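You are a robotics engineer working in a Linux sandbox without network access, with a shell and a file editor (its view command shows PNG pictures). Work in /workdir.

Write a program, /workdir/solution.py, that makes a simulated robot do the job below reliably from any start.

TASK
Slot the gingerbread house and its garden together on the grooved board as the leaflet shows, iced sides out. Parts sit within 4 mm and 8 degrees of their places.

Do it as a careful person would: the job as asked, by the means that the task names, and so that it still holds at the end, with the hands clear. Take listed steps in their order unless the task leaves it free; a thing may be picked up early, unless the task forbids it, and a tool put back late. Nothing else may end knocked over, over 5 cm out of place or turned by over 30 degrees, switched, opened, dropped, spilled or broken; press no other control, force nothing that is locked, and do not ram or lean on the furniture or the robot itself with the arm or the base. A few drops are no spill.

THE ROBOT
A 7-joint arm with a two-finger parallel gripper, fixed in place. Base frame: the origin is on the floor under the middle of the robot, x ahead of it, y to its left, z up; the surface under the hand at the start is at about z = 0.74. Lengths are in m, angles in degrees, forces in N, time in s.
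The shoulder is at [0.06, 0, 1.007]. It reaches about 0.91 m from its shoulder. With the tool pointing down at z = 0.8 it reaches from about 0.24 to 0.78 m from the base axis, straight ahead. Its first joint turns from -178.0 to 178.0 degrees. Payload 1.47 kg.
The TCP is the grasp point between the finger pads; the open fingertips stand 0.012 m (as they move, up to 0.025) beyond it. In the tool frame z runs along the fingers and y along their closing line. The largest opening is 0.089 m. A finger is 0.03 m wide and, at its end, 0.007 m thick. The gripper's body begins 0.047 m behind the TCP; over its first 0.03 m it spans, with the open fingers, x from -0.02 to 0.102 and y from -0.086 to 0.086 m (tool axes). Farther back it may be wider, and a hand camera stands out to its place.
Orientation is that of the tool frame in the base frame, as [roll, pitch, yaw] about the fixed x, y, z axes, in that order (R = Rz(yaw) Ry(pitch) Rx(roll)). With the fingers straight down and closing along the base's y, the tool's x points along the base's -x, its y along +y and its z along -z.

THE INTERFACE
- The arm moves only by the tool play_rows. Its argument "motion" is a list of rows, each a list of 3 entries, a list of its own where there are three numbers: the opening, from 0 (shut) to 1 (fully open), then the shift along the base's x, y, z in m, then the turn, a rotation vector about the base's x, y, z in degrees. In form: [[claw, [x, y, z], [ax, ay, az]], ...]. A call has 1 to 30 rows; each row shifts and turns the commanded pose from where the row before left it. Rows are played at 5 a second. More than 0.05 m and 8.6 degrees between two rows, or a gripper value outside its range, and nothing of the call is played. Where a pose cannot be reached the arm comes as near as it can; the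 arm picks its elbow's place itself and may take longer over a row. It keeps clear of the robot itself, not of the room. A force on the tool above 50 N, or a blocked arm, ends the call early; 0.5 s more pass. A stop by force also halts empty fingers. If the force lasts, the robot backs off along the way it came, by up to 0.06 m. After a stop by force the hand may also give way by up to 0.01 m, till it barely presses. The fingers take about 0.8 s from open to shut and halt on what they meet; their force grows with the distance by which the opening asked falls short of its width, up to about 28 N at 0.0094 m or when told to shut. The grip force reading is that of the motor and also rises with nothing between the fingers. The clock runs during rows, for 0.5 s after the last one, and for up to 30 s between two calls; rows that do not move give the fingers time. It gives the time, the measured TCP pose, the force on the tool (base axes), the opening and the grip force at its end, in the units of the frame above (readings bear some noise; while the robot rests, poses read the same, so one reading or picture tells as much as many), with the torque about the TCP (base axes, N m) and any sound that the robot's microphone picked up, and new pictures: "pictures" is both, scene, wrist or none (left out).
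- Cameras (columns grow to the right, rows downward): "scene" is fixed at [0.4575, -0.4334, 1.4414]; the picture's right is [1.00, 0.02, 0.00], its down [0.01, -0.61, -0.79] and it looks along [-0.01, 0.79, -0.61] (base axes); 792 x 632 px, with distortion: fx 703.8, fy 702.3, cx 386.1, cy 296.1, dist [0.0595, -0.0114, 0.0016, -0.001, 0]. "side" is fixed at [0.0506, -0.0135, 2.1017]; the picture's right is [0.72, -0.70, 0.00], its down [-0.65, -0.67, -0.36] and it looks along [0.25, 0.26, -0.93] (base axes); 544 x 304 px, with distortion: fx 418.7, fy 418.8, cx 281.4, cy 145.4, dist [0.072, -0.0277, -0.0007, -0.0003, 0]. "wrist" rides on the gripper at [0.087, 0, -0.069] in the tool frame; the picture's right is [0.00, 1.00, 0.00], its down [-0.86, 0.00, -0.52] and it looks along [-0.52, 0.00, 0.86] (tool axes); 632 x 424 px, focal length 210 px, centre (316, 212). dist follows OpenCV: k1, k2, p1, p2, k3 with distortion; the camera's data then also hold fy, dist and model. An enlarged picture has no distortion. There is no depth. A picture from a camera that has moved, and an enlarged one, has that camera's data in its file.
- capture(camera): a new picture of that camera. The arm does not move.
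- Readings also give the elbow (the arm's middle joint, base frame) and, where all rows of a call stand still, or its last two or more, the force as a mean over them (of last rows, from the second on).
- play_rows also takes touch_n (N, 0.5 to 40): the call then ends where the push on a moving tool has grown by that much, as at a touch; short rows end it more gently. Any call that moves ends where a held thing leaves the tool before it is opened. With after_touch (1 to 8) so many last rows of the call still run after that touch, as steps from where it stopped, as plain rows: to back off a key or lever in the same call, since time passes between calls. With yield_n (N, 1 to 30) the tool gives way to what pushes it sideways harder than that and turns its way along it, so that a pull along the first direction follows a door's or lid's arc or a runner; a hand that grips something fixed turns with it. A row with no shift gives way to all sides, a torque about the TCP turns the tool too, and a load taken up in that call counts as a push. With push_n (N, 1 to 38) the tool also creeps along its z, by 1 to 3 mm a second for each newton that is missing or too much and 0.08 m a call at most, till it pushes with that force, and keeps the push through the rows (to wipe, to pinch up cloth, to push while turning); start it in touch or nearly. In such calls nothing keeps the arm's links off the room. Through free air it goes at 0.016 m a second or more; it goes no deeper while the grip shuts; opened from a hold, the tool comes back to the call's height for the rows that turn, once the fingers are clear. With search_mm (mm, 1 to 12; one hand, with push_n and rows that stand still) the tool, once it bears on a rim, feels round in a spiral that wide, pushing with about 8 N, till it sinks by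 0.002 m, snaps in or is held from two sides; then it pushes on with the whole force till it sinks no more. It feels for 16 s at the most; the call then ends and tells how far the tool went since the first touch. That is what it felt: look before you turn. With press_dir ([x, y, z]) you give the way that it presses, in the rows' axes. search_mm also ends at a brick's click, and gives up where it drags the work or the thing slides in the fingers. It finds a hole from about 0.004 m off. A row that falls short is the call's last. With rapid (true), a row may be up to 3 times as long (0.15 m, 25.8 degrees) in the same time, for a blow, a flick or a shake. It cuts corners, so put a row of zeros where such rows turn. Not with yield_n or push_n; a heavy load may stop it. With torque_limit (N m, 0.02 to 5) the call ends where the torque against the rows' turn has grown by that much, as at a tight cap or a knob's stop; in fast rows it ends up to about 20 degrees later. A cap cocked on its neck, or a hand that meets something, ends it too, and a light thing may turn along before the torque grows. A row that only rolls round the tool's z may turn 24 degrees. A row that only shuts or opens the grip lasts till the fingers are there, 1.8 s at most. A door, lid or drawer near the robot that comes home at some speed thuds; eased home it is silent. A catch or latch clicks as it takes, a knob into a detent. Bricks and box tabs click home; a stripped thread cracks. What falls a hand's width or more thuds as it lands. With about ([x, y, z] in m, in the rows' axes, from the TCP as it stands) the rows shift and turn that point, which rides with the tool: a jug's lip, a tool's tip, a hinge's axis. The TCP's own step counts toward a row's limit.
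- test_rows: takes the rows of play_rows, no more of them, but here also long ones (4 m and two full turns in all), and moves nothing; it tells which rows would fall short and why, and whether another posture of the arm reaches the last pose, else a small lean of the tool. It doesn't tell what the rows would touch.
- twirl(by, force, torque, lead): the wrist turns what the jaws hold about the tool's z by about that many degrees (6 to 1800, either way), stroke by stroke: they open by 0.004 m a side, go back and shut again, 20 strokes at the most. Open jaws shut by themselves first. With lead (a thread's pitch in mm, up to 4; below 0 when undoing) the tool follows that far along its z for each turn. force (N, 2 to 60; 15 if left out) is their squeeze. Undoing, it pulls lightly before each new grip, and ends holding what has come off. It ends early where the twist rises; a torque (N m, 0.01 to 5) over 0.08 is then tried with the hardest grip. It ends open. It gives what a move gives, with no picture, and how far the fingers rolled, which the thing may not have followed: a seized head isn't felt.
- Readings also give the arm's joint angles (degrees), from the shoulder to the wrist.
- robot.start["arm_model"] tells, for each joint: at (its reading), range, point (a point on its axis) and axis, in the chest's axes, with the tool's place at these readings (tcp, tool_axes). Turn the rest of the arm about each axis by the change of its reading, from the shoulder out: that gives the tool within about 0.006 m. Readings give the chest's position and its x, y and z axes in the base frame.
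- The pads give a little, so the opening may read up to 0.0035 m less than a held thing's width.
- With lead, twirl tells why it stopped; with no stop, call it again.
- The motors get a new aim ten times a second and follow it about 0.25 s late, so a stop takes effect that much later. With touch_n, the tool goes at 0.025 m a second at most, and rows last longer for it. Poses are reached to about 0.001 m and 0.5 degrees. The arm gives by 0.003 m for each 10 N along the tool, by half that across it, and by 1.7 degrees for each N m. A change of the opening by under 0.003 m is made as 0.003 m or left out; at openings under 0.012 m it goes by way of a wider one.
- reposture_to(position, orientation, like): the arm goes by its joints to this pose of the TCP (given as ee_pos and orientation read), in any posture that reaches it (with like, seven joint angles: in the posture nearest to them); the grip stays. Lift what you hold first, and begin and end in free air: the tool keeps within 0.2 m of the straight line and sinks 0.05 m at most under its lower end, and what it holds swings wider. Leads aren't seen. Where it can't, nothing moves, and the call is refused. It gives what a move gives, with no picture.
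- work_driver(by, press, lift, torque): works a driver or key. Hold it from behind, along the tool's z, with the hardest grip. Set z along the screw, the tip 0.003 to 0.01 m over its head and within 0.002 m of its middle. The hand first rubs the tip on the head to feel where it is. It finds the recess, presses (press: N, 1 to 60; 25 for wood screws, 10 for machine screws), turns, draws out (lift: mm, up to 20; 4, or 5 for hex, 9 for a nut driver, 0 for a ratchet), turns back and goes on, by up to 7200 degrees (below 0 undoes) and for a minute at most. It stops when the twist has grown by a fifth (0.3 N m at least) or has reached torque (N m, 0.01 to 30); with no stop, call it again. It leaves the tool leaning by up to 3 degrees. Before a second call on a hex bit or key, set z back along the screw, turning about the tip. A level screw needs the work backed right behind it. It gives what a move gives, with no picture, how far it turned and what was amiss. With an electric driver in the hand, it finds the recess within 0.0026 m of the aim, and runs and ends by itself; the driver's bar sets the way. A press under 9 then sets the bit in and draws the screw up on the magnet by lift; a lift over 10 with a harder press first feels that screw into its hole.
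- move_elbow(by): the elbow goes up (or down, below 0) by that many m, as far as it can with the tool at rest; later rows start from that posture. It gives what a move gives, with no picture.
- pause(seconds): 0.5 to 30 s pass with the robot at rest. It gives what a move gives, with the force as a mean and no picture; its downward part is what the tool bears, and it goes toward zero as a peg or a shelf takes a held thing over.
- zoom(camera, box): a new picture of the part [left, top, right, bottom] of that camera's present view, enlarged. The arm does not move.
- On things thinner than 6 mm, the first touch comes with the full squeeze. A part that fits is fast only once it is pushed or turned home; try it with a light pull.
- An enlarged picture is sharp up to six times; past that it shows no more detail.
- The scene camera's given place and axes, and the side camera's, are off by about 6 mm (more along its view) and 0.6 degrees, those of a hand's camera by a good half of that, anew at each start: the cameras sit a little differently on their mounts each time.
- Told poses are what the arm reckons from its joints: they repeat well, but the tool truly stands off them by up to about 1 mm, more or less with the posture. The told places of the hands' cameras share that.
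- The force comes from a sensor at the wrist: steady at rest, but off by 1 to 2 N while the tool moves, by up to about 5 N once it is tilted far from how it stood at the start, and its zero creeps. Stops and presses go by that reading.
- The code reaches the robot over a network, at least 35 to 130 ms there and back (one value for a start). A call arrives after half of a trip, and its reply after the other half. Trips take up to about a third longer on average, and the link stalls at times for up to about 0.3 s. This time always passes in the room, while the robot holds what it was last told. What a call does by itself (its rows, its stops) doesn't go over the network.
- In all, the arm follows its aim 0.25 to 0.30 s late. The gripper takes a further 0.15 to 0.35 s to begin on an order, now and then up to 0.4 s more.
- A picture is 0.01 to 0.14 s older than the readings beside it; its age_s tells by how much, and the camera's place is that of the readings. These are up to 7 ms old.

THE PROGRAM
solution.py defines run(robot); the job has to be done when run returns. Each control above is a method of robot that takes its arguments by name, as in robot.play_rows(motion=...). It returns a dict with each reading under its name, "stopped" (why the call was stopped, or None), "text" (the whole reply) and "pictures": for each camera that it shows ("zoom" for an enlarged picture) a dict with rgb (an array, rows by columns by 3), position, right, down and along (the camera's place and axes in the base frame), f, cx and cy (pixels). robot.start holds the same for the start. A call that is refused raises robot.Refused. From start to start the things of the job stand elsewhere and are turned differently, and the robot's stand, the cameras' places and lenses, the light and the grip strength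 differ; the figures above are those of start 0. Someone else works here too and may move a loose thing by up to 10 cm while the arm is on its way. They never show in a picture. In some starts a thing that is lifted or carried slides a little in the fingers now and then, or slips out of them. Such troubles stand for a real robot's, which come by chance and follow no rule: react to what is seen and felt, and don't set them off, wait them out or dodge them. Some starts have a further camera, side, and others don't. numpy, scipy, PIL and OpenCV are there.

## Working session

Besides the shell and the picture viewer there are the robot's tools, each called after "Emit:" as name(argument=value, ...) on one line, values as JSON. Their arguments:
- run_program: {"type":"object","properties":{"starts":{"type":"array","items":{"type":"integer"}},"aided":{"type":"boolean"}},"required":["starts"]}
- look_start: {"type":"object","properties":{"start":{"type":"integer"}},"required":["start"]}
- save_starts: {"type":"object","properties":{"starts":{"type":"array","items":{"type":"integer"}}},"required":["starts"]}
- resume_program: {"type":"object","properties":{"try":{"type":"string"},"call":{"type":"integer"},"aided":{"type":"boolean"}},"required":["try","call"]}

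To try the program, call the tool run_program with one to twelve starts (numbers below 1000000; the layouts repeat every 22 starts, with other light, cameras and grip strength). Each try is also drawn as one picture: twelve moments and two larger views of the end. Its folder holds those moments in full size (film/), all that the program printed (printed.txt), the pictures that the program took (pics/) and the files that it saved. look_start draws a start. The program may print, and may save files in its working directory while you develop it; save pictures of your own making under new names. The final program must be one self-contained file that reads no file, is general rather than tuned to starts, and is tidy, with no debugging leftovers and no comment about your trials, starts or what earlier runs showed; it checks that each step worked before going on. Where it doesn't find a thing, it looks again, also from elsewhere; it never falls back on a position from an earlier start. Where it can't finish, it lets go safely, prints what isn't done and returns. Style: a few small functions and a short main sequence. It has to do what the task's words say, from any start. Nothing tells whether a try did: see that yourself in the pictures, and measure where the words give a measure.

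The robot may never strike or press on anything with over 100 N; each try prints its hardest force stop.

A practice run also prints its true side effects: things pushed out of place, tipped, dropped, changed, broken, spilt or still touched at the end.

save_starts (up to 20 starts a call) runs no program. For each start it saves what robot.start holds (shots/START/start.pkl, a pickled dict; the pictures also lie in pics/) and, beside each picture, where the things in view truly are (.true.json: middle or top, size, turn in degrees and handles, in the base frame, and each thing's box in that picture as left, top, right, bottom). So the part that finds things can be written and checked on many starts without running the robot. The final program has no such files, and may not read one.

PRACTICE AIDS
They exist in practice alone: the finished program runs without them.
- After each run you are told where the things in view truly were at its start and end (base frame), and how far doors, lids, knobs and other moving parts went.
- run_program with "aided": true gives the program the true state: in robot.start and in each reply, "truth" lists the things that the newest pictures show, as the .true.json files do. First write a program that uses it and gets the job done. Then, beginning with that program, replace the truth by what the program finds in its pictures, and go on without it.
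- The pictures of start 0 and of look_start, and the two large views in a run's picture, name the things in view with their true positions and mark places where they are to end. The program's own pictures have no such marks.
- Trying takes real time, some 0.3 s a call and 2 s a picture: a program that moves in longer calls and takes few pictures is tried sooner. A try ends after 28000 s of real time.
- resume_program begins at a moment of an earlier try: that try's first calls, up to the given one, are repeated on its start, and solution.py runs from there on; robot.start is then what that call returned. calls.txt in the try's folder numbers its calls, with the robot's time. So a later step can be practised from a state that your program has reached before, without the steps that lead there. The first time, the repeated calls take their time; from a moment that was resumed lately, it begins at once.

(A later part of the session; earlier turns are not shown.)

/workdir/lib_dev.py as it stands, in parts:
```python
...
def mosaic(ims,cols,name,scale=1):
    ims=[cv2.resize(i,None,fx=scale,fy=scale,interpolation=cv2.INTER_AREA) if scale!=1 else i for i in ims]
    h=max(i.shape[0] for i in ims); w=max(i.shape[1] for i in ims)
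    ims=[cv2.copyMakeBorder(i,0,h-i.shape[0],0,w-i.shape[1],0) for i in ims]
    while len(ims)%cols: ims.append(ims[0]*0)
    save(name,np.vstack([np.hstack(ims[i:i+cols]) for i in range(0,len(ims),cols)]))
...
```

```bash
cd /workdir; cat src/b_vision.py; awk 'length>120' src/*.py; cat src/*.py > solution.py; python3 -m pyflakes solution.py 2>&1 | head
```

```text
# ---------------------------------------------------------------- vision

LAYERS = ('icing', 'brown', 'green', 'wood', 'white')       # each is taken to hide those after it
TABLE_HUE = (-0.2, 0.13)


def ramp(value, low, high):
    return np.clip((value - low) / (high - low), 0, 1)


def hues(rgb):
    """The logarithms of red and of blue over green."""
    smooth = cv2.GaussianBlur(rgb, (0, 0), 0.8) + 4
    return np.log(smooth[..., 0] / smooth[..., 1]), np.log(smooth[..., 2] / smooth[..., 1])


def white_balance(rgb):
    """The gains that bring the table, the bluest large surface in a picture, to its usual colour."""
    red, blue = hues(np.float32(rgb))
    lit = rgb[..., 1] > 50
    table = lit & (blue - red > np.percentile((blue - red)[lit], 90))
    for _ in range(5):
        hue = np.median(red[table]), np.median(blue[table])
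        table = lit & (np.hypot(red - hue[0], blue - hue[1]) < 0.06)
    return np.float32(np.exp([TABLE_HUE[0] - hue[0], 0, TABLE_HUE[1] - hue[1]]))


def colour_maps(rgb):
    """How well each pixel fits each material, from 0 to 1."""
    red, blue = hues(rgb)
    brown = ramp(red + 0.6 * blue, 0.02, 0.14) * ramp(red, 0.2, 0.35)
    table = ramp(blue - red, 0.08, 0.26) * ramp(blue, -0.08, 0.02)
    white = (1 - table) * ramp(np.hypot(red, blue), 0.34, 0.2) * ramp(rgb[..., 1], 50, 90)
    return {'brown': brown, 'white': white, 'icing': white, 'table': table * ramp(abs(rgb[..., 1] - 125), 95, 70),
            'green': ramp(-red - blue, 0.2, 0.55) * ramp(-red, 0.05, 0.2),
            'wood': (1 - brown) * ramp(-blue, 0.12, 0.28) * ramp(red, 0, 0.1)}


class Camera(Thing):
    """How a camera sits on its carrier, and how its colours are put right."""

    def __init__(self, picture, carrier):
        told = np.stack([picture[key] for key in ('right', 'down', 'along', 'position')], 1) * (1, 1, 1, 1000)
        super().__init__('camera', {}, inv(carrier) @ np.vstack([told, (0, 0, 0, 1)]))
        self.gains = white_balance(picture['rgb'])


class View:
    """A picture by a camera that rides on a carrier; blockers are convex solids that hide things from it."""

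    def __init__(self, picture, camera, carrier, blockers):
        self.rgb = picture['rgb'] * camera.gains
        self.maps = colour_maps(self.rgb)
        self.focal = np.array([picture['f'], picture.get('fy', picture['f'])])
        self.centre = np.array([picture['cx'], picture['cy']]) - 0.5
        self.radial = picture.get('dist', (0, 0))[:2]
        self.size = np.array(self.rgb.shape[1::-1])
        self.camera, self.carrier, self.blockers = camera, carrier, blockers

    @property
    def pose(self):
        return self.carrier @ self.camera.local

    def project(self, frame, points):
        """Pixels of points given in a frame; what lies behind the camera falls far outside."""
        seen = moved(inv(self.pose) @ frame, points)
        flat = seen[..., :2] / np.maximum(seen[..., 2:], 1)
        square = np.minimum((flat ** 2).sum(-1, keepdims=True), 1.5)
        return flat * (1 + self.radial[0] * square + self.radial[1] * square ** 2) * self.focal + self.centre

    def facing(self, thing):
        """The direction from a thing to the camera, in the thing's axes."""
        toward = moved(inv(thing.pose), self.pose[:3, 3])
        return toward / norm(toward)

    def covered(self, things=()):
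        """Mask of what the hand and these things hide."""
        mask = np.zeros(self.size[::-1], np.uint8)
        solids = [moved(thing.pose, solid) for thing in things for group in thing.solids.values() for solid in group]
        for solid in self.blockers + solids:
            pixels = self.project(np.eye(4), solid.reshape(-1, 3)).clip(-9e4, 9e4)
            cv2.fillConvexPoly(mask, cv2.convexHull(pixels.astype(np.int32)), 1)
        return mask


def sample(image, pixels, border=cv2.BORDER_REPLICATE):
    pixels = pixels.astype(np.float32)
    return cv2.remap(image, pixels[..., 0], pixels[..., 1], cv2.INTER_LINEAR, borderMode=border)


def in_front(view, frame, solid):
    """The part of a prism that lies in front of the lens."""
    depths = moved(inv(view.pose) @ frame, solid)[..., 2].min(0) - 25
    kept = []
    for i, depth in enumerate(depths):
        if (depth > 0) != (depths[i - 1] > 0):
            kept.append(solid[:, i] + (solid[:, i - 1] - solid[:, i]) * depth / (depth - depths[i - 1]))
        if depth > 0:
            kept.append(solid[:, i])
    return np.reshape(kept, (-1, 2, 3)).swapaxes(0, 1)


def contour(view, frame, solid, mask):
    """Paints a prism into the mask. Returns points on its contour and the contour's normals in the picture."""
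    solid = in_front(view, frame, solid)
    corners, count = view.project(frame, solid), solid.shape[1]
    if not count or np.abs(corners).max() > 5e4:
        return np.zeros((0, 3)), np.zeros((0, 2))
    i = np.arange(count)
    j = (i + 1) % count
    faces = [corners[0], corners[1, ::-1], *np.stack([corners[0, j], corners[0, i], corners[1, i], corners[1, j]], 1)]
    for face in faces:
        cv2.fillPoly(mask, [np.round(face * 16).astype(np.int32)], 1, shift=4)
    facing = np.array([cv2.contourArea(face.astype(np.float32), True) > 0 for face in faces])
    sides = facing[2:]
    a, b = np.vstack([np.c_[i, j][sides != facing[0]], np.c_[i, j][sides != facing[1]] + count,
                      np.c_[j, j + count][sides != sides[j]]]).T
    corners, solid = corners.reshape(-1, 2), solid.reshape(-1, 3)
    along = corners[b] - corners[a]
    counts = np.minimum((norm(along, axis=1) + 1) // 5, 200).astype(int)
    edge = np.repeat(np.arange(len(a)), counts)
    t = ((np.arange(len(edge)) - np.repeat(np.cumsum(counts) - counts, counts) + 0.5) / counts[edge])[:, None]
    normals = along[edge, ::-1] * (1, -1) / norm(along[edge], axis=1, keepdims=True)
    return solid[a[edge]] * (1 - t) + solid[b[edge]] * t, normals


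def outlines(view, things):
    """Yields (thing, colour, points, pixels, outward normals) where a thing should border on another colour."""
    hidden = view.covered()
    for colour in LAYERS:
        mask = np.zeros_like(hidden)
        found = [(thing, [contour(view, thing.pose, solid, mask) for solid in thing.solids[colour]])
                 for thing in things if colour in thing.solids and (colour != 'icing' or view.facing(thing)[2] > 0.2)]
        blocked = cv2.dilate(hidden, np.ones((7, 7), np.uint8))
        for thing, pieces in found:
            points, normals = (np.vstack(column) for column in zip(*pieces))
            pixels = view.project(thing.pose, points)
            keep = ((pixels > 6) & (pixels < view.size - 7)).all(1)
            if colour == 'brown' and thing.parent is not None and thing.parent.grooves:
                keep &= moved(thing.local, points)[:, 2] > 12                    # a foot is behind rails
            if colour == 'white':
                keep &= points[:, 2] > -1                                        # the board's side may lie in shade
            points, pixels, normals = points[keep], pixels[keep], normals[keep]
            at = lambda image, shift: image[tuple(np.round(pixels + shift * normals).astype(int).T[::-1])].astype(int)
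            outward = (at(mask, -2) - at(mask, 2)) * (1 - at(blocked, 0))
            keep = outward != 0
            if keep.any():
                yield thing, colour, points[keep], pixels[keep], (normals * outward[:, None])[keep]
        hidden |= mask


def find_edges(view, colour, pixels, normals, reach):
    """How far along each normal the colour truly ends, and whether it was seen to."""
    steps = np.arange(-reach - 5, reach + 5.1, 0.5)
    probes = pixels[:, None] + steps[:, None] * normals[:, None]
    fall = cv2.filter2D(sample(view.maps[colour], probes), -1, np.sign(np.arange(6., -7, -1))[None] / 6)
    best = 10 + np.argmax((fall * (1 - 0.3 * (steps / reach) ** 2))[:, 10:-10], 1)
    rows = np.arange(len(pixels))
    window = sample(view.rgb, probes)[rows[:, None], best[:, None] + np.arange(-6, 7)]
    contrast = window[:, :2].mean(1) - window[:, -2:].mean(1)
    slope = np.einsum('nkc,nc->nk', -np.diff(window, axis=1), contrast).clip(0) ** 2
    return steps[best] + slope @ np.arange(-2.75, 3, 0.5) / (slope.sum(1) + 1e-9), fall[rows, best] > 0.35


def fit(views, things, freedom, reaches=(12, 6, 3)):
    """Moves the things in freedom ({thing: likely x, y, z, rx, ry, rz}) till the outlines meet the pictures.

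    Returns for each thing the share of its outline that was met; of a hidden thing, 0.4."""
    first = {thing: thing.local for thing in freedom}
    scale = np.concatenate([np.array(likely, float) for likely in freedom.values()])
    free = scale > 0
    watched = [thing for thing in things if thing in freedom or thing.parent in freedom]

    def errors(guess, matches):
        steps = np.zeros(len(scale))
        steps[free] = guess * scale[free]
        for thing, step in zip(freedom, steps.reshape(-1, 6)):
            thing.local = first[thing] @ pose(*step)
        return [((view.project(thing.pose, points) - goals) * normals).sum(1)
                for view, thing, points, goals, normals in matches]

    def costs(guess, matches, softness):
        miss = np.concatenate(errors(guess, matches) + [np.zeros(0)]) / softness
        return np.r_[np.sign(miss) * np.sqrt(np.log1p(miss ** 2)), guess * 1.5]

    guess = np.zeros(free.sum())
    for reach in reaches:
        matches, expected, met = [], dict.fromkeys(things, 0), dict.fromkeys(things, 0)
        for view in views:
            for thing, colour, points, pixels, normals in outlines(view, things):
                if thing in watched:
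                    unit = max(1, 0.85 * view.focal[0] / norm((thing.pose - view.pose)[:3, 3]))      # a pixel, or a mm
                    shift, seen = find_edges(view, colour, pixels, normals, reach * unit)
                    shift += 0.45 * unit * (colour == 'brown')                  # its rim is too dark to count
                    goals = pixels + shift[:, None] * normals
                    matches.append((view, thing, points[seen], goals[seen], normals[seen] / unit))
                    expected[thing] += len(points)
        guess = least_squares(costs, guess, args=(matches, max(0.7, reach / 5)), max_nfev=10).x
        for match, miss in zip(matches, errors(guess, matches)):
            met[match[1]] += (np.abs(miss) < 1.5).sum()
    return {thing: (met[thing] + 4) / (expected[thing] + 10) for thing in watched}


def clues(family):
    """Flat layers (colour, height, points) of a thing and its riders, and of the bare table round it."""
    root = family[0]
    layers = {}
    for thing in family:
        for colour, points in thing.points.items():
            points = moved(inv(root.pose) @ thing.pose, points)
            points = points[(points[:, 2] < 140) & ((points[:, 2] > 0) | (colour != 'brown'))]
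            band = np.ceil(points[:, 2] / 20)
            for level in np.unique(band):
                layers.setdefault((colour, level), []).append(points[band == level])
    found = [(colour, root.pose[2, 3] + np.vstack(group)[:, 2].mean(), np.vstack(group)[:, :2])
             for (colour, _), group in layers.items()]
    ring = np.vstack([np.linspace(a, b, 15) for a, b in zip(root.surround, root.surround[1:])])
    return found + [('table', TABLE_Z, ring)]


def level_grid(centre, radius, cell):
    span = np.arange(-radius, radius, cell)
    return np.concatenate(np.meshgrid(centre[0] + span, centre[1] + span, [0]), axis=2)


def survey_map(views, images, weights, grid, height):
    """The weighted mean, over the views, of what their images show at a level grid."""
    pixels = [view.project(pose(z=height), grid) for view in views]
    total = sum(sample(i * w, p, cv2.BORDER_CONSTANT) for i, w, p in zip(images, weights, pixels))
    return total / (0.3 + sum(sample(w, p, cv2.BORDER_CONSTANT) for w, p in zip(weights, pixels)))


def search(family, views, centre, radius, cell, known):
    """Tries every place and heading on the table round centre, passing over what is known. Gives the best pose."""
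    layers = clues(family)
    half = int(max(norm(points, axis=1).max() for _, _, points in layers) / cell) + 2
    grid = level_grid(centre, radius + half * cell, cell)
    clear = [1 - view.covered(known).astype(np.float32) for view in views]
    evidence = [survey_map(views, [view.maps[colour] for view in views], clear, grid, z) for colour, z, _ in layers]
    best = (0, family[0].pose)
    for heading in range(0, 360, 5):
        scores = {}
        for (colour, _, points), layer in zip(layers, evidence):
            kernel = np.zeros((2 * half + 1, 2 * half + 1), np.float32)
            cells = np.round(points @ pose(rz=heading)[:2, :2].T / cell).astype(int) + half
            np.add.at(kernel, tuple(cells.T[::-1]), 1 / len(points))
            scores.setdefault(colour, []).append(cv2.filter2D(layer, -1, kernel, borderType=cv2.BORDER_CONSTANT))
        total = np.prod([np.mean(group, 0) + 0.3 * (colour == 'green') for colour, group in scores.items()], 0)
        total *= norm(grid[..., :2] - centre[:2], axis=2) < radius
        at = np.unravel_index(total.argmax(), total.shape)
        if total[at] > best[0]:
            best = (total[at], pose(*grid[at][:2], family[0].pose[2, 3], rz=heading))
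    return best[1]


def stray(view, known, corners):
    """A map of gingerbread that nothing known explains: 1 there, -1 elsewhere, 0 where it cannot be told."""
    pixels = np.dstack(np.meshgrid(*map(np.arange, view.size)))
    rays = np.insert((pixels - view.centre) / view.focal, 2, 1, axis=2) @ view.pose[:3, :3].T
    edges = np.insert(corners, 2, TABLE_Z, 1) - view.pose[:3, 3]
    sides = np.cross(edges, np.roll(edges, -1, 0))
    on_top = (rays @ sides.T * (sides @ edges.mean(0)) > 0).all(2)                # the floor may be brown too
    blocked = cv2.dilate(view.covered(known), np.ones((5, 5), np.uint8))
    return np.minimum(2 * view.maps['brown'] - 1, on_top) * (1 - blocked)


def sightings(views, maps, centre):
    """Places where the views' maps agree on stray gingerbread, the largest first."""
    grid = level_grid(centre, 600, 6)
    heights = TABLE_Z + np.arange(6, 180, 12)
    maps = [cv2.dilate(image, np.ones((5, 5), np.uint8)) for image in maps]      # so that mere slivers meet too
    votes = np.array([sum(sample(image, view.project(pose(z=z), grid), cv2.BORDER_CONSTANT)
                          for view, image in zip(views, maps)) - (z - TABLE_Z) / 400 for z in heights])
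    score = cv2.GaussianBlur((votes.max(0) - 1.2).clip(0), (0, 0), 3)
    while score.max() > 0.04:
        at = np.unravel_index(score.argmax(), score.shape)
        yield grid[at] + (0, 0, heights[votes[:, at[0], at[1]].argmax()])
        score *= norm(grid - grid[at], axis=2) > 100


def surface(part):
    """Points strewn over a part's brown surface, about its middle, with their normals."""
    random = np.random.default_rng(0)
    outline, half = np.array(OUTLINES[part.kind], float), part.cloud[:, 1].max()
    along = np.roll(outline, -1, 0) - outline
    rim = np.vstack([np.linspace((*a, *step), (*a + step, *step), round(norm(step) * half / 2), endpoint=False)
                     for a, step in zip(outline, along) if 'icing' not in part.solids or a[1] + step[1] / 2 < 42])
    outward = rim[:, :1:-1] * (1, -1) * np.sign(cv2.contourArea(np.float32(outline), True))
    spots = [np.c_[np.insert(rim[:, :2], 1, random.uniform(-half, half, len(rim)), 1), np.insert(outward, 1, 0, 1)]]
    spots += [[(x, side * half, z, 0, side, 0) for x, z in inside(outline, 2)] for side in (1, -1)]
    spots = random.choice(np.vstack(spots), 300, replace=False)
    return spots[:, :3] - part.middle, spots[:, 3:] / norm(spots[:, 3:], axis=1, keepdims=True)


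def coverage(points, normals, turns, places, views, maps):
    """How much stray gingerbread a surface covers at each of many poses, less what else it covers."""
    spread, total = points @ turns.transpose(0, 2, 1) + places[:, None], 0
    for view, image in zip(views, maps):
        toward = np.einsum('ni,nij->nj', view.pose[:3, 3] - places, turns)
        areas = (toward @ normals.T).clip(0) / norm(toward, axis=1, keepdims=True) ** 3
        total += (areas * sample(image, view.project(np.eye(4), spread), cv2.BORDER_CONSTANT)).sum(1)
    return total


def filled(part, at, views, maps):
    """The share of what a part would cover at a pose that the maps show to be gingerbread."""
    covered = functools.partial(coverage, *surface(part), at[None, :3, :3], moved(at, [part.middle]), views)
    return covered([image.clip(0) for image in maps])[0] / (covered([np.ones_like(image) for image in maps])[0] + 1e-9)


def tumble(part, views, maps, centre):
    """Tries a part every way round near centre. Gives a few distinct poses that cover most stray gingerbread."""
    random = np.random.default_rng(0)
    points, normals = surface(part)

    def judge(turns, places):
        places[:, 2] = np.maximum(places[:, 2], TABLE_Z - (turns[:, 2] @ points.T).min(1))
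        return coverage(points, normals, turns, places, views, maps)

    angles = random.uniform(-180, 180, (3000, 3))
    angles[:2000, :2] = random.choice((-90, 0, 90, 180), (2000, 2))
    turns = Rotation.from_euler('yxz', angles, degrees=True).as_matrix()
    places = centre + random.normal(size=(3000, 3)) * (15, 15, 30)
    scores = judge(turns, places)
    for size in np.geomspace(14, 1.5, 7):
        for _ in range(6 + int(40 / size)):
            steps = random.normal(size=(len(scores), 6)) * size * random.random((len(scores), 1))
            new = Rotation.from_rotvec(steps[:, 3:], degrees=True).as_matrix() @ turns, places + steps[:, :3]
            new_scores = judge(*new)
            better = new_scores > scores
            turns[better], places[better], scores[better] = new[0][better], new[1][better], new_scores[better]
        best = np.argsort(-scores)[:int(0.55 * len(scores))]
        turns, places, scores = turns[best], places[best], scores[best]
    distinct = []
    for turn, place in zip(turns, places):
        at = np.vstack([np.c_[turn, place - turn @ part.middle], (0, 0, 0, 1)])
        if all(max(apart(at, other)) > 12 for other in distinct):
            distinct.append(at)
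    return distinct[:8]


def lookalikes(part):
    """The turns about its middle after which a part fills about the same space."""
    turns = [pose(rx=180), pose(ry=180), pose(rz=180)]
    if part.kind == 'chimney':
        sides = [pose(ry=ry) for ry in (0, 90, 180, 270)] + [pose(rx=90), pose(rx=270)]
        turns = [side @ pose(rz=rz) for side in sides for rz in (0, 90)]
    return [pose(*part.middle) @ turn @ pose(*-part.middle) for turn in turns]


def icing(part, views, others, bands):
    """Yields for each view the face that it sees (-1 or 1), the iced share of each band (z0, z1), and its weight."""
    heights = np.arange(15, 2 * part.middle[2] - 15, 0.5)
    patch = np.stack(np.meshgrid(np.arange(-24, 24, 0.5), 0, heights), -1)[0]
    for view in views:
        toward = moved(inv(part.pose), view.pose[:3, 3]) - part.middle
        side = np.sign(toward[1])
        pixels = view.project(part.pose, patch + (0, side * THICK / 2, 0))
        before = [other for other in others if moved(inv(part.pose) @ other.pose, other.middle)[1] * side > 0]
        clear = sample(1 - cv2.dilate(view.covered(before), np.ones((9, 9), np.uint8)), pixels, cv2.BORDER_CONSTANT) > 0
        seen = [clear & (heights > low) & (heights < high) for low, high in bands]
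        if all(band.any() for band in seen):
            red, green, _ = np.moveaxis(sample(view.rgb, pixels) + 4, -1, 0)
            iced = (green > 1.3 * np.median(green[clear])) & (green / red > 1.25 * np.median((green / red)[clear]))
            yield side, [iced[band].mean() for band in seen], clear.mean() * (toward[1] / norm(toward)) ** 2


def iced_behind(part, views, others):
    """How much the views speak for the icing being on a part's +y face; below zero, they speak for its -y face."""
    votes = [(side * (min(iced, 0.1) - 0.045) * weight, weight)
             for side, (iced,), weight in icing(part, views, others, [(22, 60)])]
    evidence, weight = np.sum([(0, 0.03)] + votes, 0)
    return 20 * evidence / weight


def gable_name(part, views, others):
    """Which gable the icing shows this to be; None if it cannot be seen."""
    votes = [((window - ring) * weight, weight) for side, (window, ring), weight
             in icing(part, views, others, [(66, 78), (86, 98)]) if side < 0 and weight > 0.04]
    evidence, weight = np.sum([(0, 0.03)] + votes, 0)
    return None if abs(evidence) < 0.04 * weight else 'window gable' if evidence > 0 else 'door gable'

python3.13: No module named pyflakes
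```

Emit:
run_program(starts=[17,18,19,20,21], aided=false)

```text
start 17: the program ran to its end; ended at 654 s after 302 calls; force stops 0; side effects: none; picture: runs/053_start17/film.png
truly, at the start (base frame, m): grooved board middle [0.467, 0.265, 0.749], turned -53.0 degrees; gingerbread fence middle [0.203, 0.356, 0.767], turned -44.0 degrees; gingerbread dog middle [0.243, 0.396, 0.778], turned -44.0 degrees; gingerbread wall middle [0.281, 0.437, 0.787], turned -44.0 degrees; gingerbread roof middle [0.32, 0.477, 0.79], turned -44.0 degrees; gingerbread door gable middle [0.359, 0.518, 0.815], turned -44.0 degrees; gingerbread fence middle [0.612, -0.035, 0.767], turned -37.0 degrees; gingerbread short tree middle [0.644, 0.007, 0.781], turned -37.0 degrees; gingerbread tall tree middle [0.677, 0.049, 0.797], turned -37.0 degrees; gingerbread wall middle [0.709, 0.091, 0.787], turned -37.0 degrees; gingerbread roof middle [0.741, 0.133, 0.79], turned -37.0 degrees; gingerbread window gable middle [0.773, 0.175, 0.815], turned -37.0 degrees; gingerbread chimney middle [0.274, 0.601, 0.762], turned -58.0 degrees; cooling rack middle [0.281, 0.437, 0.75], turned -44.0 degrees
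truly, at the end (base frame, m): grooved board middle [0.467, 0.265, 0.749], turned -53.0 degrees; gingerbread fence middle [0.34, 0.3, 0.769], turned -53.0 degrees; gingerbread dog middle [0.489, 0.153, 0.78], turned -53.0 degrees; gingerbread wall middle [0.435, 0.349, 0.789], turned -143.0 degrees; gingerbread roof middle [0.44, 0.344, 0.855], turned -143.0 degrees; gingerbread door gable middle [0.426, 0.29, 0.817], turned -53.0 degrees; gingerbread fence middle [0.413, 0.204, 0.769], turned -53.0 degrees; gingerbread short tree middle [0.562, 0.214, 0.783], turned -53.0 degrees; gingerbread tall tree middle [0.563, 0.214, 0.799], turned 37.0 degrees; gingerbread wall middle [0.485, 0.283, 0.789], turned 37.0 degrees; gingerbread roof middle [0.481, 0.289, 0.855], turned 37.0 degrees; gingerbread window gable middle [0.493, 0.341, 0.817], turned 127.0 degrees; gingerbread chimney middle [0.48, 0.331, 0.902], turned -53.0 degrees; cooling rack middle [0.281, 0.437, 0.75], turned -44.0 degrees

start 18: the program ran to its end; ended at 702 s after 321 calls; force stops 0; side effects: none; picture: runs/053_start18/film.png
truly, at the start (base frame, m): grooved board middle [0.486, 0.339, 0.749], turned -134.0 degrees; gingerbread fence middle [0.165, 0.483, 0.767], turned -39.0 degrees; gingerbread dog middle [0.202, 0.526, 0.778], turned -39.0 degrees; gingerbread wall middle [0.237, 0.57, 0.787], turned -39.0 degrees; gingerbread roof middle [0.272, 0.614, 0.79], turned -39.0 degrees; gingerbread door gable middle [0.308, 0.657, 0.815], turned -39.0 degrees; gingerbread fence middle [0.595, 0.059, 0.767], turned -54.0 degrees; gingerbread short tree middle [0.638, 0.091, 0.781], turned -54.0 degrees; gingerbread tall tree middle [0.681, 0.122, 0.797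], turned -54.0 degrees; gingerbread wall middle [0.724, 0.153, 0.787], turned -54.0 degrees; gingerbread roof middle [0.766, 0.185, 0.79], turned -54.0 degrees; gingerbread window gable middle [0.809, 0.216, 0.815], turned -54.0 degrees; gingerbread chimney middle [0.323, 0.489, 0.762], turned -59.0 degrees; cooling rack middle [0.702, 0.138, 0.75], turned -54.0 degrees
truly, at the end (base frame, m): grooved board middle [0.486, 0.339, 0.749], turned -134.0 degrees; gingerbread fence middle [0.501, 0.47, 0.769], turned 47.0 degrees; gingerbread dog middle [0.379, 0.3, 0.78], turned -133.0 degrees; gingerbread wall middle [0.564, 0.386, 0.789], turned 137.0 degrees; gingerbread roof middle [0.559, 0.379, 0.855], turned 137.0 degrees; gingerbread door gable middle [0.504, 0.384, 0.817], turned -133.0 degrees; gingerbread fence middle [0.418, 0.384, 0.769], turned 46.0 degrees; gingerbread short tree middle [0.452, 0.237, 0.783], turned -134.0 degrees; gingerbread tall tree middle [0.452, 0.236, 0.799], turned -43.0 degrees; gingerbread wall middle [0.507, 0.324, 0.789], turned -43.0 degrees; gingerbread roof middle [0.512, 0.33, 0.855], turned -43.0 degrees; gingerbread window gable middle [0.566, 0.326, 0.817], turned 47.0 degrees; gingerbread chimney middle [0.554, 0.338, 0.902], turned -133.0 degrees
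Looking for the dog: it slipped out of the fingers.

start 19: the program ran to its end; ended at 1463 s after 616 calls; force stops 0; side effects: gb front broken; picture: runs/053_start19/film.png
truly, at the start (base frame, m): grooved board middle [0.455, -0.104, 0.749], turned 167.0 degrees; gingerbread fence middle [0.368, 0.29, 0.767], turned -97.0 degrees; gingerbread dog middle [0.424, 0.283, 0.778], turned -97.0 degrees; gingerbread wall middle [0.48, 0.277, 0.787], turned -97.0 degrees; gingerbread roof middle [0.536, 0.271, 0.79], turned -97.0 degrees; gingerbread door gable middle [0.592, 0.264, 0.815], turned -97.0 degrees; gingerbread fence middle [0.332, -0.362, 0.767], turned -87.0 degrees; gingerbread short tree middle [0.385, -0.36, 0.781], turned -87.0 degrees; gingerbread tall tree middle [0.438, -0.357, 0.797], turned -87.0 degrees; gingerbread wall middle [0.491, -0.354, 0.787], turned -87.0 degrees; gingerbread roof middle [0.544, -0.351, 0.79], turned -87.0 degrees; gingerbread window gable middle [0.597, -0.349, 0.815], turned -87.0 degrees; gingerbread chimney middle [0.479, 0.453, 0.762], turned 163.0 degrees; cooling rack middle [0.48, 0.277, 0.75], turned -97.0 degrees
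truly, at the end (base frame, m): grooved board middle [0.456, -0.099, 0.749], turned 167.0 degrees; gingerbread fence middle [0.323, 0.305, 0.767], turned -95.0 degrees; gingerbread dog middle [0.379, 0.299, 0.778], turned -95.0 degrees; gingerbread wall middle [0.537, -0.143, 0.806], turned 78.0 degrees; gingerbread roof middle [0.491, 0.29, 0.79], turned -95.0 degrees; gingerbread door gable middle [0.517, -0.031, 0.762], turned 168.0 degrees; gingerbread fence middle [0.332, -0.362, 0.767], turned -87.0 degrees; gingerbread short tree middle [0.385, -0.36, 0.781], turned -87.0 degrees; gingerbread tall tree middle [0.438, -0.357, 0.797], turned -87.0 degrees; gingerbread wall middle [0.491, -0.354, 0.787], turned -87.0 degrees; gingerbread roof middle [0.544, -0.351, 0.79], turned -87.0 degrees; gingerbread window gable middle [0.5, -0.114, 0.766], turned -13.0 degrees; gingerbread chimney middle [0.479, 0.453, 0.762], turned 163.0 degrees; cooling rack middle [0.464, -0.356, 0.75], turned -87.0 degrees
Stopped: the wall was not found again. Not in place: wall, wall, roof, roof, chimney, short tree, tall tree, fence, fence, dog.

start 20: the program ran to its end; ended at 655 s after 292 calls; force stops 0; side effects: none; picture: runs/053_start20/film.png
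truly, at the start (base frame, m): grooved board middle [0.452, 0.187, 0.749], turned -53.0 degrees; gingerbread fence middle [0.19, 0.396, 0.767], turned -56.0 degrees; gingerbread dog middle [0.237, 0.427, 0.778], turned -56.0 degrees; gingerbread wall middle [0.283, 0.459, 0.787], turned -56.0 degrees; gingerbread roof middle [0.329, 0.491, 0.79], turned -56.0 degrees; gingerbread door gable middle [0.376, 0.522, 0.815], turned -56.0 degrees; gingerbread fence middle [0.606, -0.056, 0.767], turned -59.0 degrees; gingerbread short tree middle [0.652, -0.028, 0.781], turned -59.0 degrees; gingerbread tall tree middle [0.697, -0.001, 0.797], turned -59.0 degrees; gingerbread wall middle [0.742, 0.027, 0.787], turned -59.0 degrees; gingerbread roof middle [0.787, 0.054, 0.79], turned -59.0 degrees; gingerbread window gable middle [0.833, 0.082, 0.815], turned -59.0 degrees; gingerbread chimney middle [0.213, 0.586, 0.762], turned 91.0 degrees; cooling rack middle [0.719, 0.013, 0.75], turned -59.0 degrees
truly, at the end (base frame, m): grooved board middle [0.452, 0.187, 0.749], turned -53.0 degrees; gingerbread fence middle [0.324, 0.223, 0.769], turned 128.0 degrees; gingerbread dog middle [0.473, 0.076, 0.78], turned -53.0 degrees; gingerbread wall middle [0.419, 0.272, 0.789], turned -142.0 degrees; gingerbread roof middle [0.424, 0.267, 0.855], turned -143.0 degrees; gingerbread door gable middle [0.411, 0.213, 0.817], turned -53.0 degrees; gingerbread fence middle [0.399, 0.127, 0.769], turned -53.0 degrees; gingerbread short tree middle [0.548, 0.136, 0.783], turned -53.0 degrees; gingerbread tall tree middle [0.548, 0.137, 0.799], turned 37.0 degrees; gingerbread wall middle [0.47, 0.206, 0.789], turned 37.0 degrees; gingerbread roof middle [0.466, 0.212, 0.855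], turned 37.0 degrees; gingerbread window gable middle [0.478, 0.264, 0.817], turned 127.0 degrees; gingerbread chimney middle [0.465, 0.254, 0.902], turned 127.0 degrees; cooling rack middle [0.283, 0.459, 0.75], turned -56.0 degrees

start 21: the program ran to its end; ended at 738 s after 318 calls; force stops 0; side effects: none; picture: runs/053_start21/film.png
truly, at the start (base frame, m): grooved board middle [0.517, 0.249, 0.749], turned 143.0 degrees; gingerbread fence middle [0.271, 0.384, 0.767], turned -32.0 degrees; gingerbread dog middle [0.301, 0.432, 0.778], turned -32.0 degrees; gingerbread wall middle [0.33, 0.48, 0.787], turned -32.0 degrees; gingerbread roof middle [0.36, 0.527, 0.79], turned -32.0 degrees; gingerbread door gable middle [0.39, 0.575, 0.815], turned -32.0 degrees; gingerbread fence middle [0.661, -0.029, 0.767], turned -48.0 degrees; gingerbread short tree middle [0.7, 0.007, 0.781], turned -48.0 degrees; gingerbread tall tree middle [0.739, 0.042, 0.797], turned -48.0 degrees; gingerbread wall middle [0.779, 0.078, 0.787], turned -48.0 degrees; gingerbread roof middle [0.818, 0.114, 0.79], turned -48.0 degrees; gingerbread window gable middle [0.857, 0.149, 0.815], turned -48.0 degrees; gingerbread chimney middle [0.603, 0.387, 0.762], turned 44.0 degrees; cooling rack middle [0.759, 0.06, 0.75], turned -48.0 degrees
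truly, at the end (base frame, m): grooved board middle [0.517, 0.249, 0.749], turned 143.0 degrees; gingerbread fence middle [0.649, 0.25, 0.769], turned 143.0 degrees; gingerbread dog middle [0.467, 0.35, 0.78], turned 143.0 degrees; gingerbread wall middle [0.572, 0.177, 0.789], turned 53.0 degrees; gingerbread roof middle [0.566, 0.182, 0.855], turned 53.0 degrees; gingerbread door gable middle [0.564, 0.236, 0.817], turned 143.0 degrees; gingerbread fence middle [0.553, 0.322, 0.769], turned -37.0 degrees; gingerbread short tree middle [0.412, 0.273, 0.783], turned 143.0 degrees; gingerbread tall tree middle [0.413, 0.274, 0.799], turned -127.0 degrees; gingerbread wall middle [0.505, 0.229, 0.789], turned -127.0 degrees; gingerbread roof middle [0.512, 0.223, 0.855], turned -127.0 degrees; gingerbread window gable middle [0.514, 0.169, 0.817], turned -37.0 degrees; gingerbread chimney middle [0.524, 0.183, 0.901], turned -37.0 degrees; cooling rack middle [0.33, 0.48, 0.75], turned -32.0 degrees
```

View /workdir/runs/053_start19/film.png

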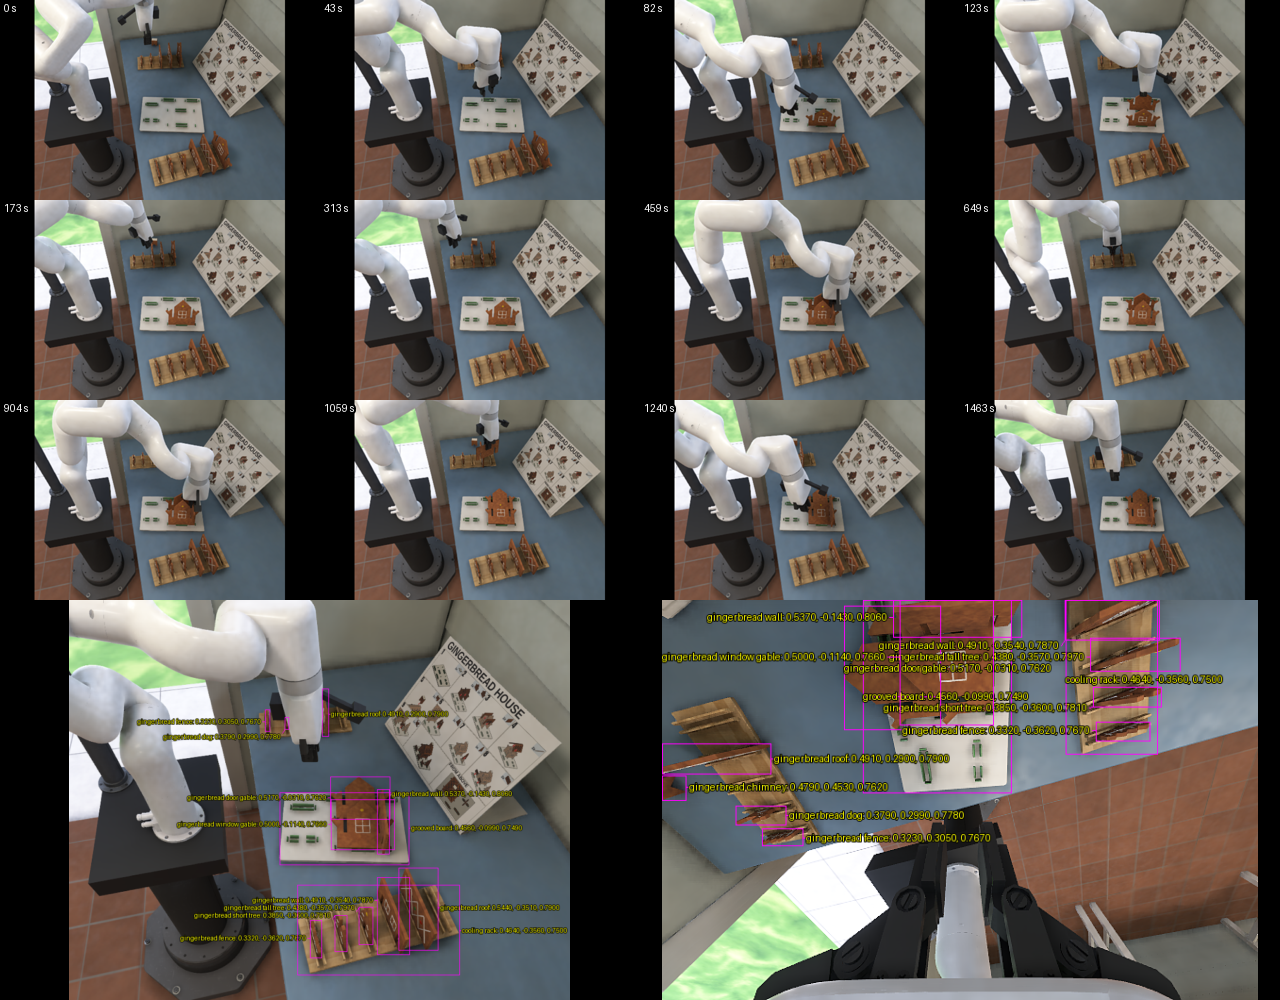

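```bash
cd /workdir; ls runs/053_start19; cat runs/053_start19/printed.txt; head -130 runs/053_start19/calls.txt | cut -c1-120 | paste - - - ; ls runs/053_start19/pics | grep png | head -70 | paste - - - - - - - -
```

```text
calls.txt
film
film.png
pics
printed.txt
solution.py
Stopped: the wall was not found again. Not in place: wall, wall, roof, roof, chimney, short tree, tall tree, fence, fence, dog.
1 7.8 s play_rows	2 7.9 s capture	3 10.9 s play_rows
4 11.0 s capture	5 14.0 s play_rows	6 14.1 s capture
7 14.2 s capture	8 20.5 s play_rows	9 20.6 s capture
10 24.4 s play_rows	11 24.5 s capture	12 28.3 s play_rows
13 28.4 s capture	14 32.2 s play_rows	15 32.3 s capture
16 43.3 s test_rows	17 50.0 s play_rows	18 51.0 s play_rows
19 51.1 s capture	20 54.6 s play_rows	21 56.4 s play_rows
22 58.2 s play_rows	23 62.6 s play_rows	24 62.7 s capture
25 63.9 s play_rows	26 64.6 s play_rows	27 69.7 s play_rows
28 71.3 s play_rows	29 74.5 s play_rows	30 77.3 s play_rows
31 77.4 s zoom	32 79.8 s play_rows	33 79.9 s zoom
34 82.3 s play_rows	35 82.4 s zoom	36 84.5 s play_rows
37 84.5 s zoom	38 85.4 s test_rows	39 91.5 s play_rows
40 91.5 s capture	41 95.1 s play_rows	42 97.1 s play_rows
43 98.9 s play_rows	44 103.5 s play_rows	45 103.6 s capture
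46 104.7 s play_rows	47 105.5 s play_rows	48 106.8 s play_rows
49 108.2 s play_rows	50 108.9 s play_rows	51 110.4 s play_rows
52 111.6 s play_rows	53 112.5 s play_rows	54 114.0 s play_rows
55 115.2 s play_rows	56 116.3 s play_rows	57 117.6 s play_rows
58 118.8 s play_rows	59 119.6 s play_rows	60 120.9 s play_rows
61 122.1 s play_rows	62 122.9 s play_rows	63 124.3 s play_rows
64 125.5 s play_rows	65 129.9 s play_rows	66 130.0 s capture
67 131.8 s play_rows	68 131.8 s capture	69 133.6 s play_rows
70 133.7 s capture	71 135.5 s play_rows	72 136.5 s play_rows
73 137.3 s play_rows	74 138.9 s play_rows	75 140.2 s play_rows
76 140.9 s play_rows	77 142.3 s play_rows	78 143.5 s play_rows
79 144.3 s play_rows	80 145.8 s play_rows	81 147.0 s play_rows
82 147.8 s play_rows	83 149.2 s play_rows	84 150.4 s play_rows
85 151.2 s play_rows	86 152.7 s play_rows	87 153.9 s play_rows
88 154.7 s play_rows	89 156.2 s play_rows	90 157.4 s play_rows
91 159.0 s play_rows	92 162.2 s play_rows	93 165.2 s play_rows
94 165.3 s capture	95 167.7 s play_rows	96 167.8 s capture
97 170.2 s play_rows	98 170.3 s capture	99 172.8 s play_rows
100 172.8 s capture	101 202.6 s play_rows	102 202.7 s zoom
103 205.1 s play_rows	104 205.2 s zoom	105 207.7 s play_rows
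106 207.7 s zoom	107 210.2 s play_rows	108 210.2 s zoom
109 224.6 s play_rows	110 224.7 s zoom	111 226.9 s play_rows
112 227.0 s zoom	113 229.2 s play_rows	114 229.3 s zoom
115 231.4 s play_rows	116 231.4 s zoom	117 234.4 s play_rows
118 234.5 s capture	119 236.9 s play_rows	120 237.0 s capture
121 239.5 s play_rows	122 239.6 s capture	123 241.8 s play_rows
124 241.8 s capture	125 273.9 s play_rows	126 274.0 s zoom
127 276.4 s play_rows	128 276.5 s zoom	129 278.9 s play_rows
130 279.0 s zoom		
000_scene.png	000_side.png	000_wrist.png	003_wrist.png	005_wrist.png	008_wrist.png	009_scene.png	012_wrist.png
014_wrist.png	017_wrist.png	019_wrist.png	025_wrist.png	032_wrist.png	041_zoom.png	043_zoom.png	045_zoom.png
048_zoom.png	052_wrist.png	059_wrist.png	084_wrist.png	086_wrist.png	088_wrist.png	116_wrist.png	118_wrist.png
120_wrist.png	123_wrist.png	126_zoom.png	128_zoom.png	130_zoom.png	132_zoom.png	135_zoom.png	137_zoom.png
139_zoom.png	141_zoom.png	143_wrist.png	146_wrist.png	148_wrist.png	150_wrist.png	153_zoom.png	155_zoom.png
157_zoom.png	159_zoom.png	162_zoom.png	164_zoom.png	166_zoom.png	168_zoom.png	170_wrist.png	172_wrist.png
174_wrist.png	177_wrist.png	180_zoom.png	182_zoom.png	184_zoom.png	186_zoom.png	189_zoom.png	191_zoom.png
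193_zoom.png	195_zoom.png	198_wrist.png	204_wrist.png	211_zoom.png	214_zoom.png	216_zoom.png	218_zoom.png
221_wrist.png	228_wrist.png	259_wrist.png	261_wrist.png	263_wrist.png	265_wrist.png		
```

```bash
cd /workdir; python3 - <<'E'
from dev import *
d='runs/053_start19/pics/'
ims=[cv2.resize(cv2.imread(d+f+'.png')[:,:,::-1],(632,424)) for f in ('025_wrist','032_wrist','041_zoom','045_zoom','052_wrist','059_wrist','084_wrist','116_wrist')]
mosaic(ims,2,'v')
E
ls runs/053_start19/film
```

```text
00_0s.png
01_43s.png
02_82s.png
03_123s.png
04_173s.png
05_313s.png
06_459s.png
07_649s.png
08_904s.png
09_1059s.png
10_1240s.png
11_1463s.png
```

View /workdir/pics/v.png

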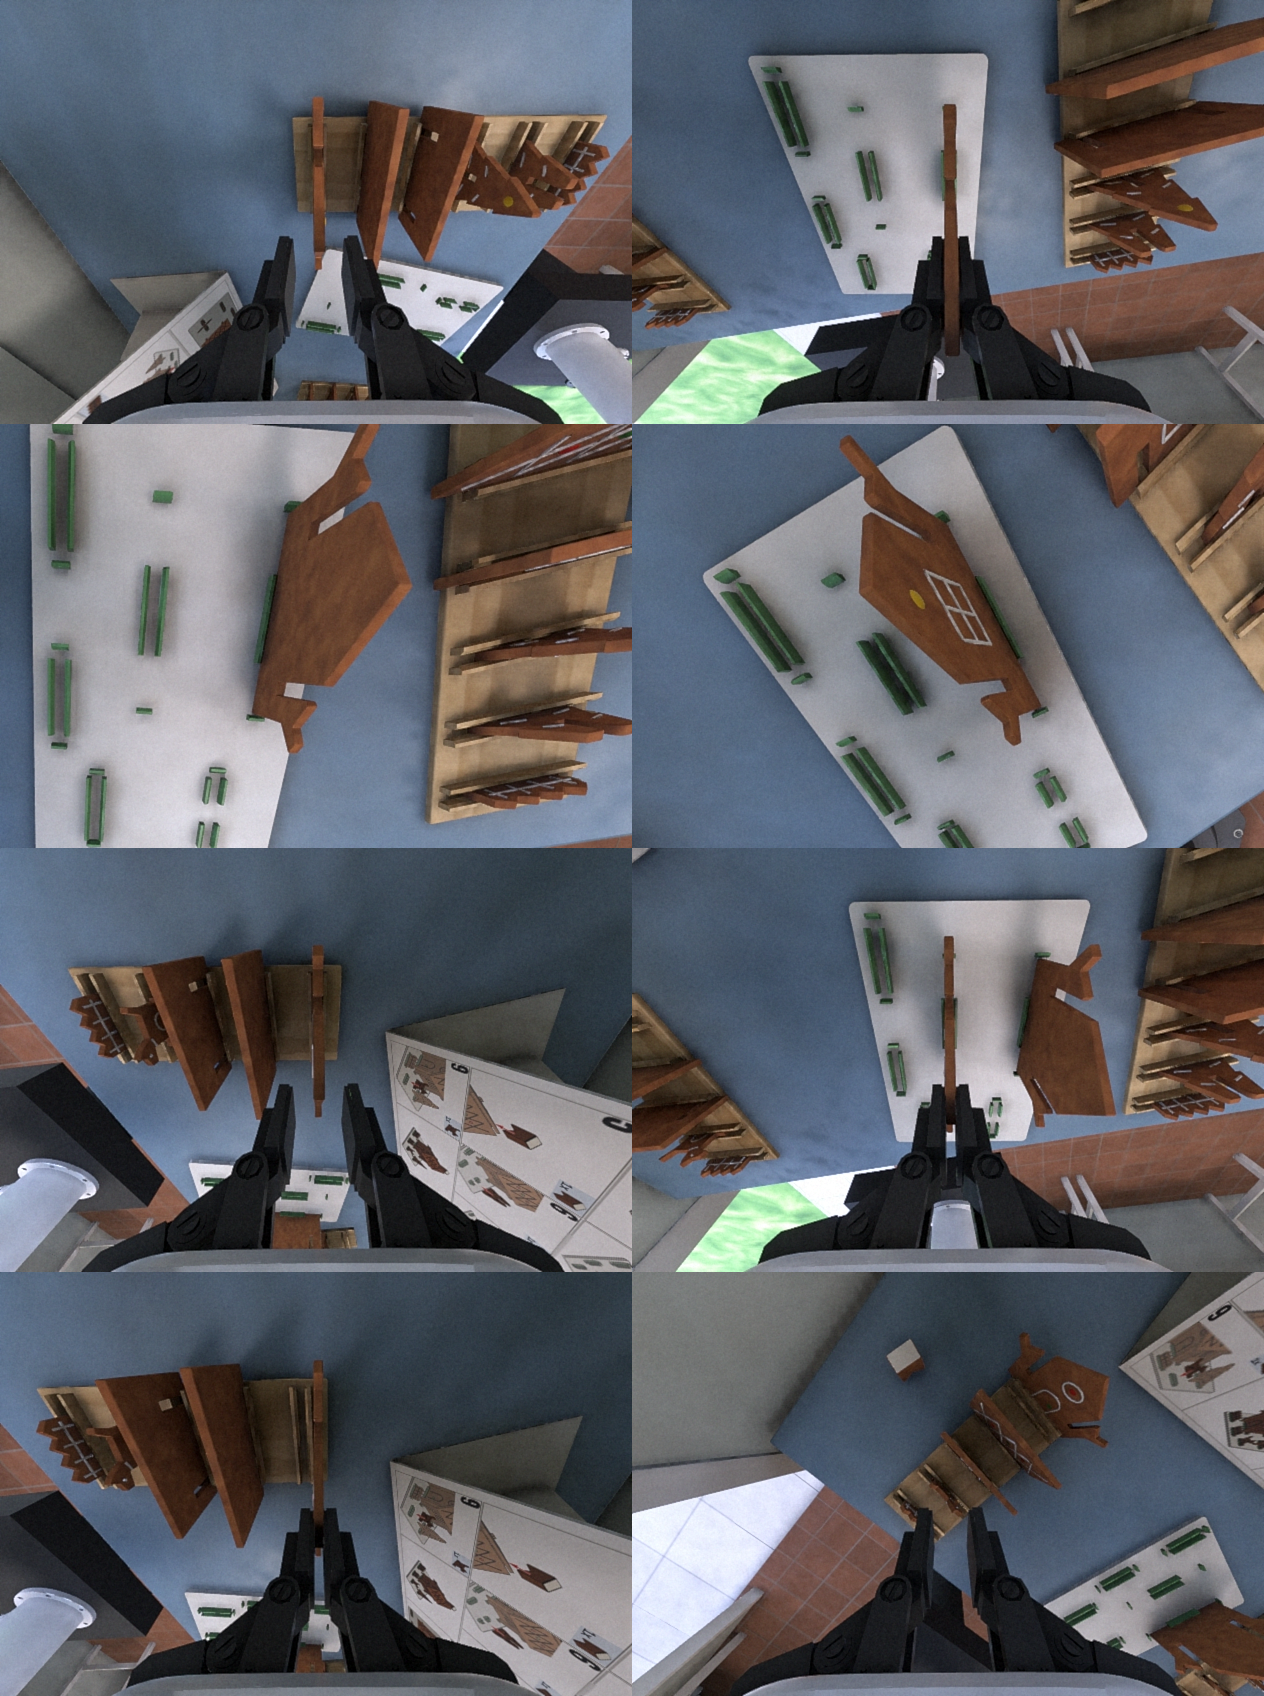

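```bash
cd /workdir; d=runs/053_start19/pics; ls $d | sed -n 1,50p | paste - - - - - - - -; for f in 025 032 052 059 084 086 088; do echo $f; cat $d/${f}_wrist.json | tr -d '\n ' | cut -c1-400; echo; done; python3 - <<'E'
from dev import *
d='runs/053_start19/'
ims=[cv2.resize(cv2.imread(d+'pics/'+f+'.png')[:,:,::-1][60:400,200:440],None,fx=2.6,fy=2.6,interpolation=cv2.INTER_CUBIC) for f in ('032_wrist','059_wrist')]
ims+=[cv2.resize(cv2.imread(d+'film/'+f+'.png')[:,:,::-1],None,fx=1,fy=1) for f in ('03_123s','04_173s')]
print([i.shape for i in ims])
a=np.hstack(ims[:2]); b=np.hstack(ims[2:]); b=cv2.resize(b,(a.shape[1],int(b.shape[0]*a.shape[1]/b.shape[1])))
cv2.imwrite('pics/v.png',np.vstack([a,b])[:,:,::-1])
E
```

```text
000_scene.json	000_scene.png	000_side.json	000_side.png	000_wrist.json	000_wrist.png	003_wrist.json	003_wrist.png
005_wrist.json	005_wrist.png	008_wrist.json	008_wrist.png	009_scene.json	009_scene.png	012_wrist.json	012_wrist.png
014_wrist.json	014_wrist.png	017_wrist.json	017_wrist.png	019_wrist.json	019_wrist.png	025_wrist.json	025_wrist.png
032_wrist.json	032_wrist.png	041_zoom.json	041_zoom.png	043_zoom.json	043_zoom.png	045_zoom.json	045_zoom.png
048_zoom.json	048_zoom.png	052_wrist.json	052_wrist.png	059_wrist.json	059_wrist.png	084_wrist.json	084_wrist.png
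086_wrist.json	086_wrist.png	088_wrist.json	088_wrist.png	116_wrist.json	116_wrist.png	118_wrist.json	118_wrist.png
120_wrist.json	120_wrist.png						
025
{"position":[0.6032,-0.4349,0.9804],"right":[-0.9987,-0.0526,0.0009],"down":[-0.0445,0.8557,0.5157],"along":[-0.0279,0.5149,-0.8568],"f":209.9,"cx":316.0,"cy":212.0,"age_s":0.073}

032
{"position":[0.5694,-0.2,0.9696],"right":[-0.232,-0.9727,-0.002],"down":[-0.833,0.1976,0.5168],"along":[-0.5023,0.1215,-0.8561],"f":209.9,"cx":316.0,"cy":212.0,"age_s":0.089}

052
{"position":[0.6019,0.3506,0.9806],"right":[0.9938,-0.111,-0.0005],"down":[-0.0948,-0.8519,0.515],"along":[-0.0576,-0.5117,-0.8573],"f":209.9,"cx":316.0,"cy":212.0,"age_s":0.088}

059
{"position":[0.589,-0.1178,0.9691],"right":[-0.2326,-0.9726,0.0001],"down":[-0.832,0.199,0.5179],"along":[-0.5036,0.1203,-0.8555],"f":209.9,"cx":316.0,"cy":212.0,"age_s":0.086}

084
{"position":[0.6035,0.3508,0.9672],"right":[0.9935,-0.1135,-0.0102],"down":[-0.0922,-0.8525,0.5145],"along":[-0.0671,-0.5103,-0.8574],"f":209.9,"cx":316.0,"cy":212.0,"age_s":0.089}

086
{"position":[0.5884,0.3632,0.9676],"right":[0.9956,-0.0935,0.0009],"down":[-0.0806,-0.8529,0.5159],"along":[-0.0475,-0.5136,-0.8567],"f":209.9,"cx":316.0,"cy":212.0,"age_s":0.079}

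088
{"position":[0.5787,0.3658,0.9671],"right":[0.9957,-0.0927,-0.0024],"down":[-0.0782,-0.8542,0.5141],"along":[-0.0497,-0.5117,-0.8577],"f":209.9,"cx":316.0,"cy":212.0,"age_s":0.09}

[(884, 624, 3), (884, 624, 3), (400, 640, 3), (400, 640, 3)]
```

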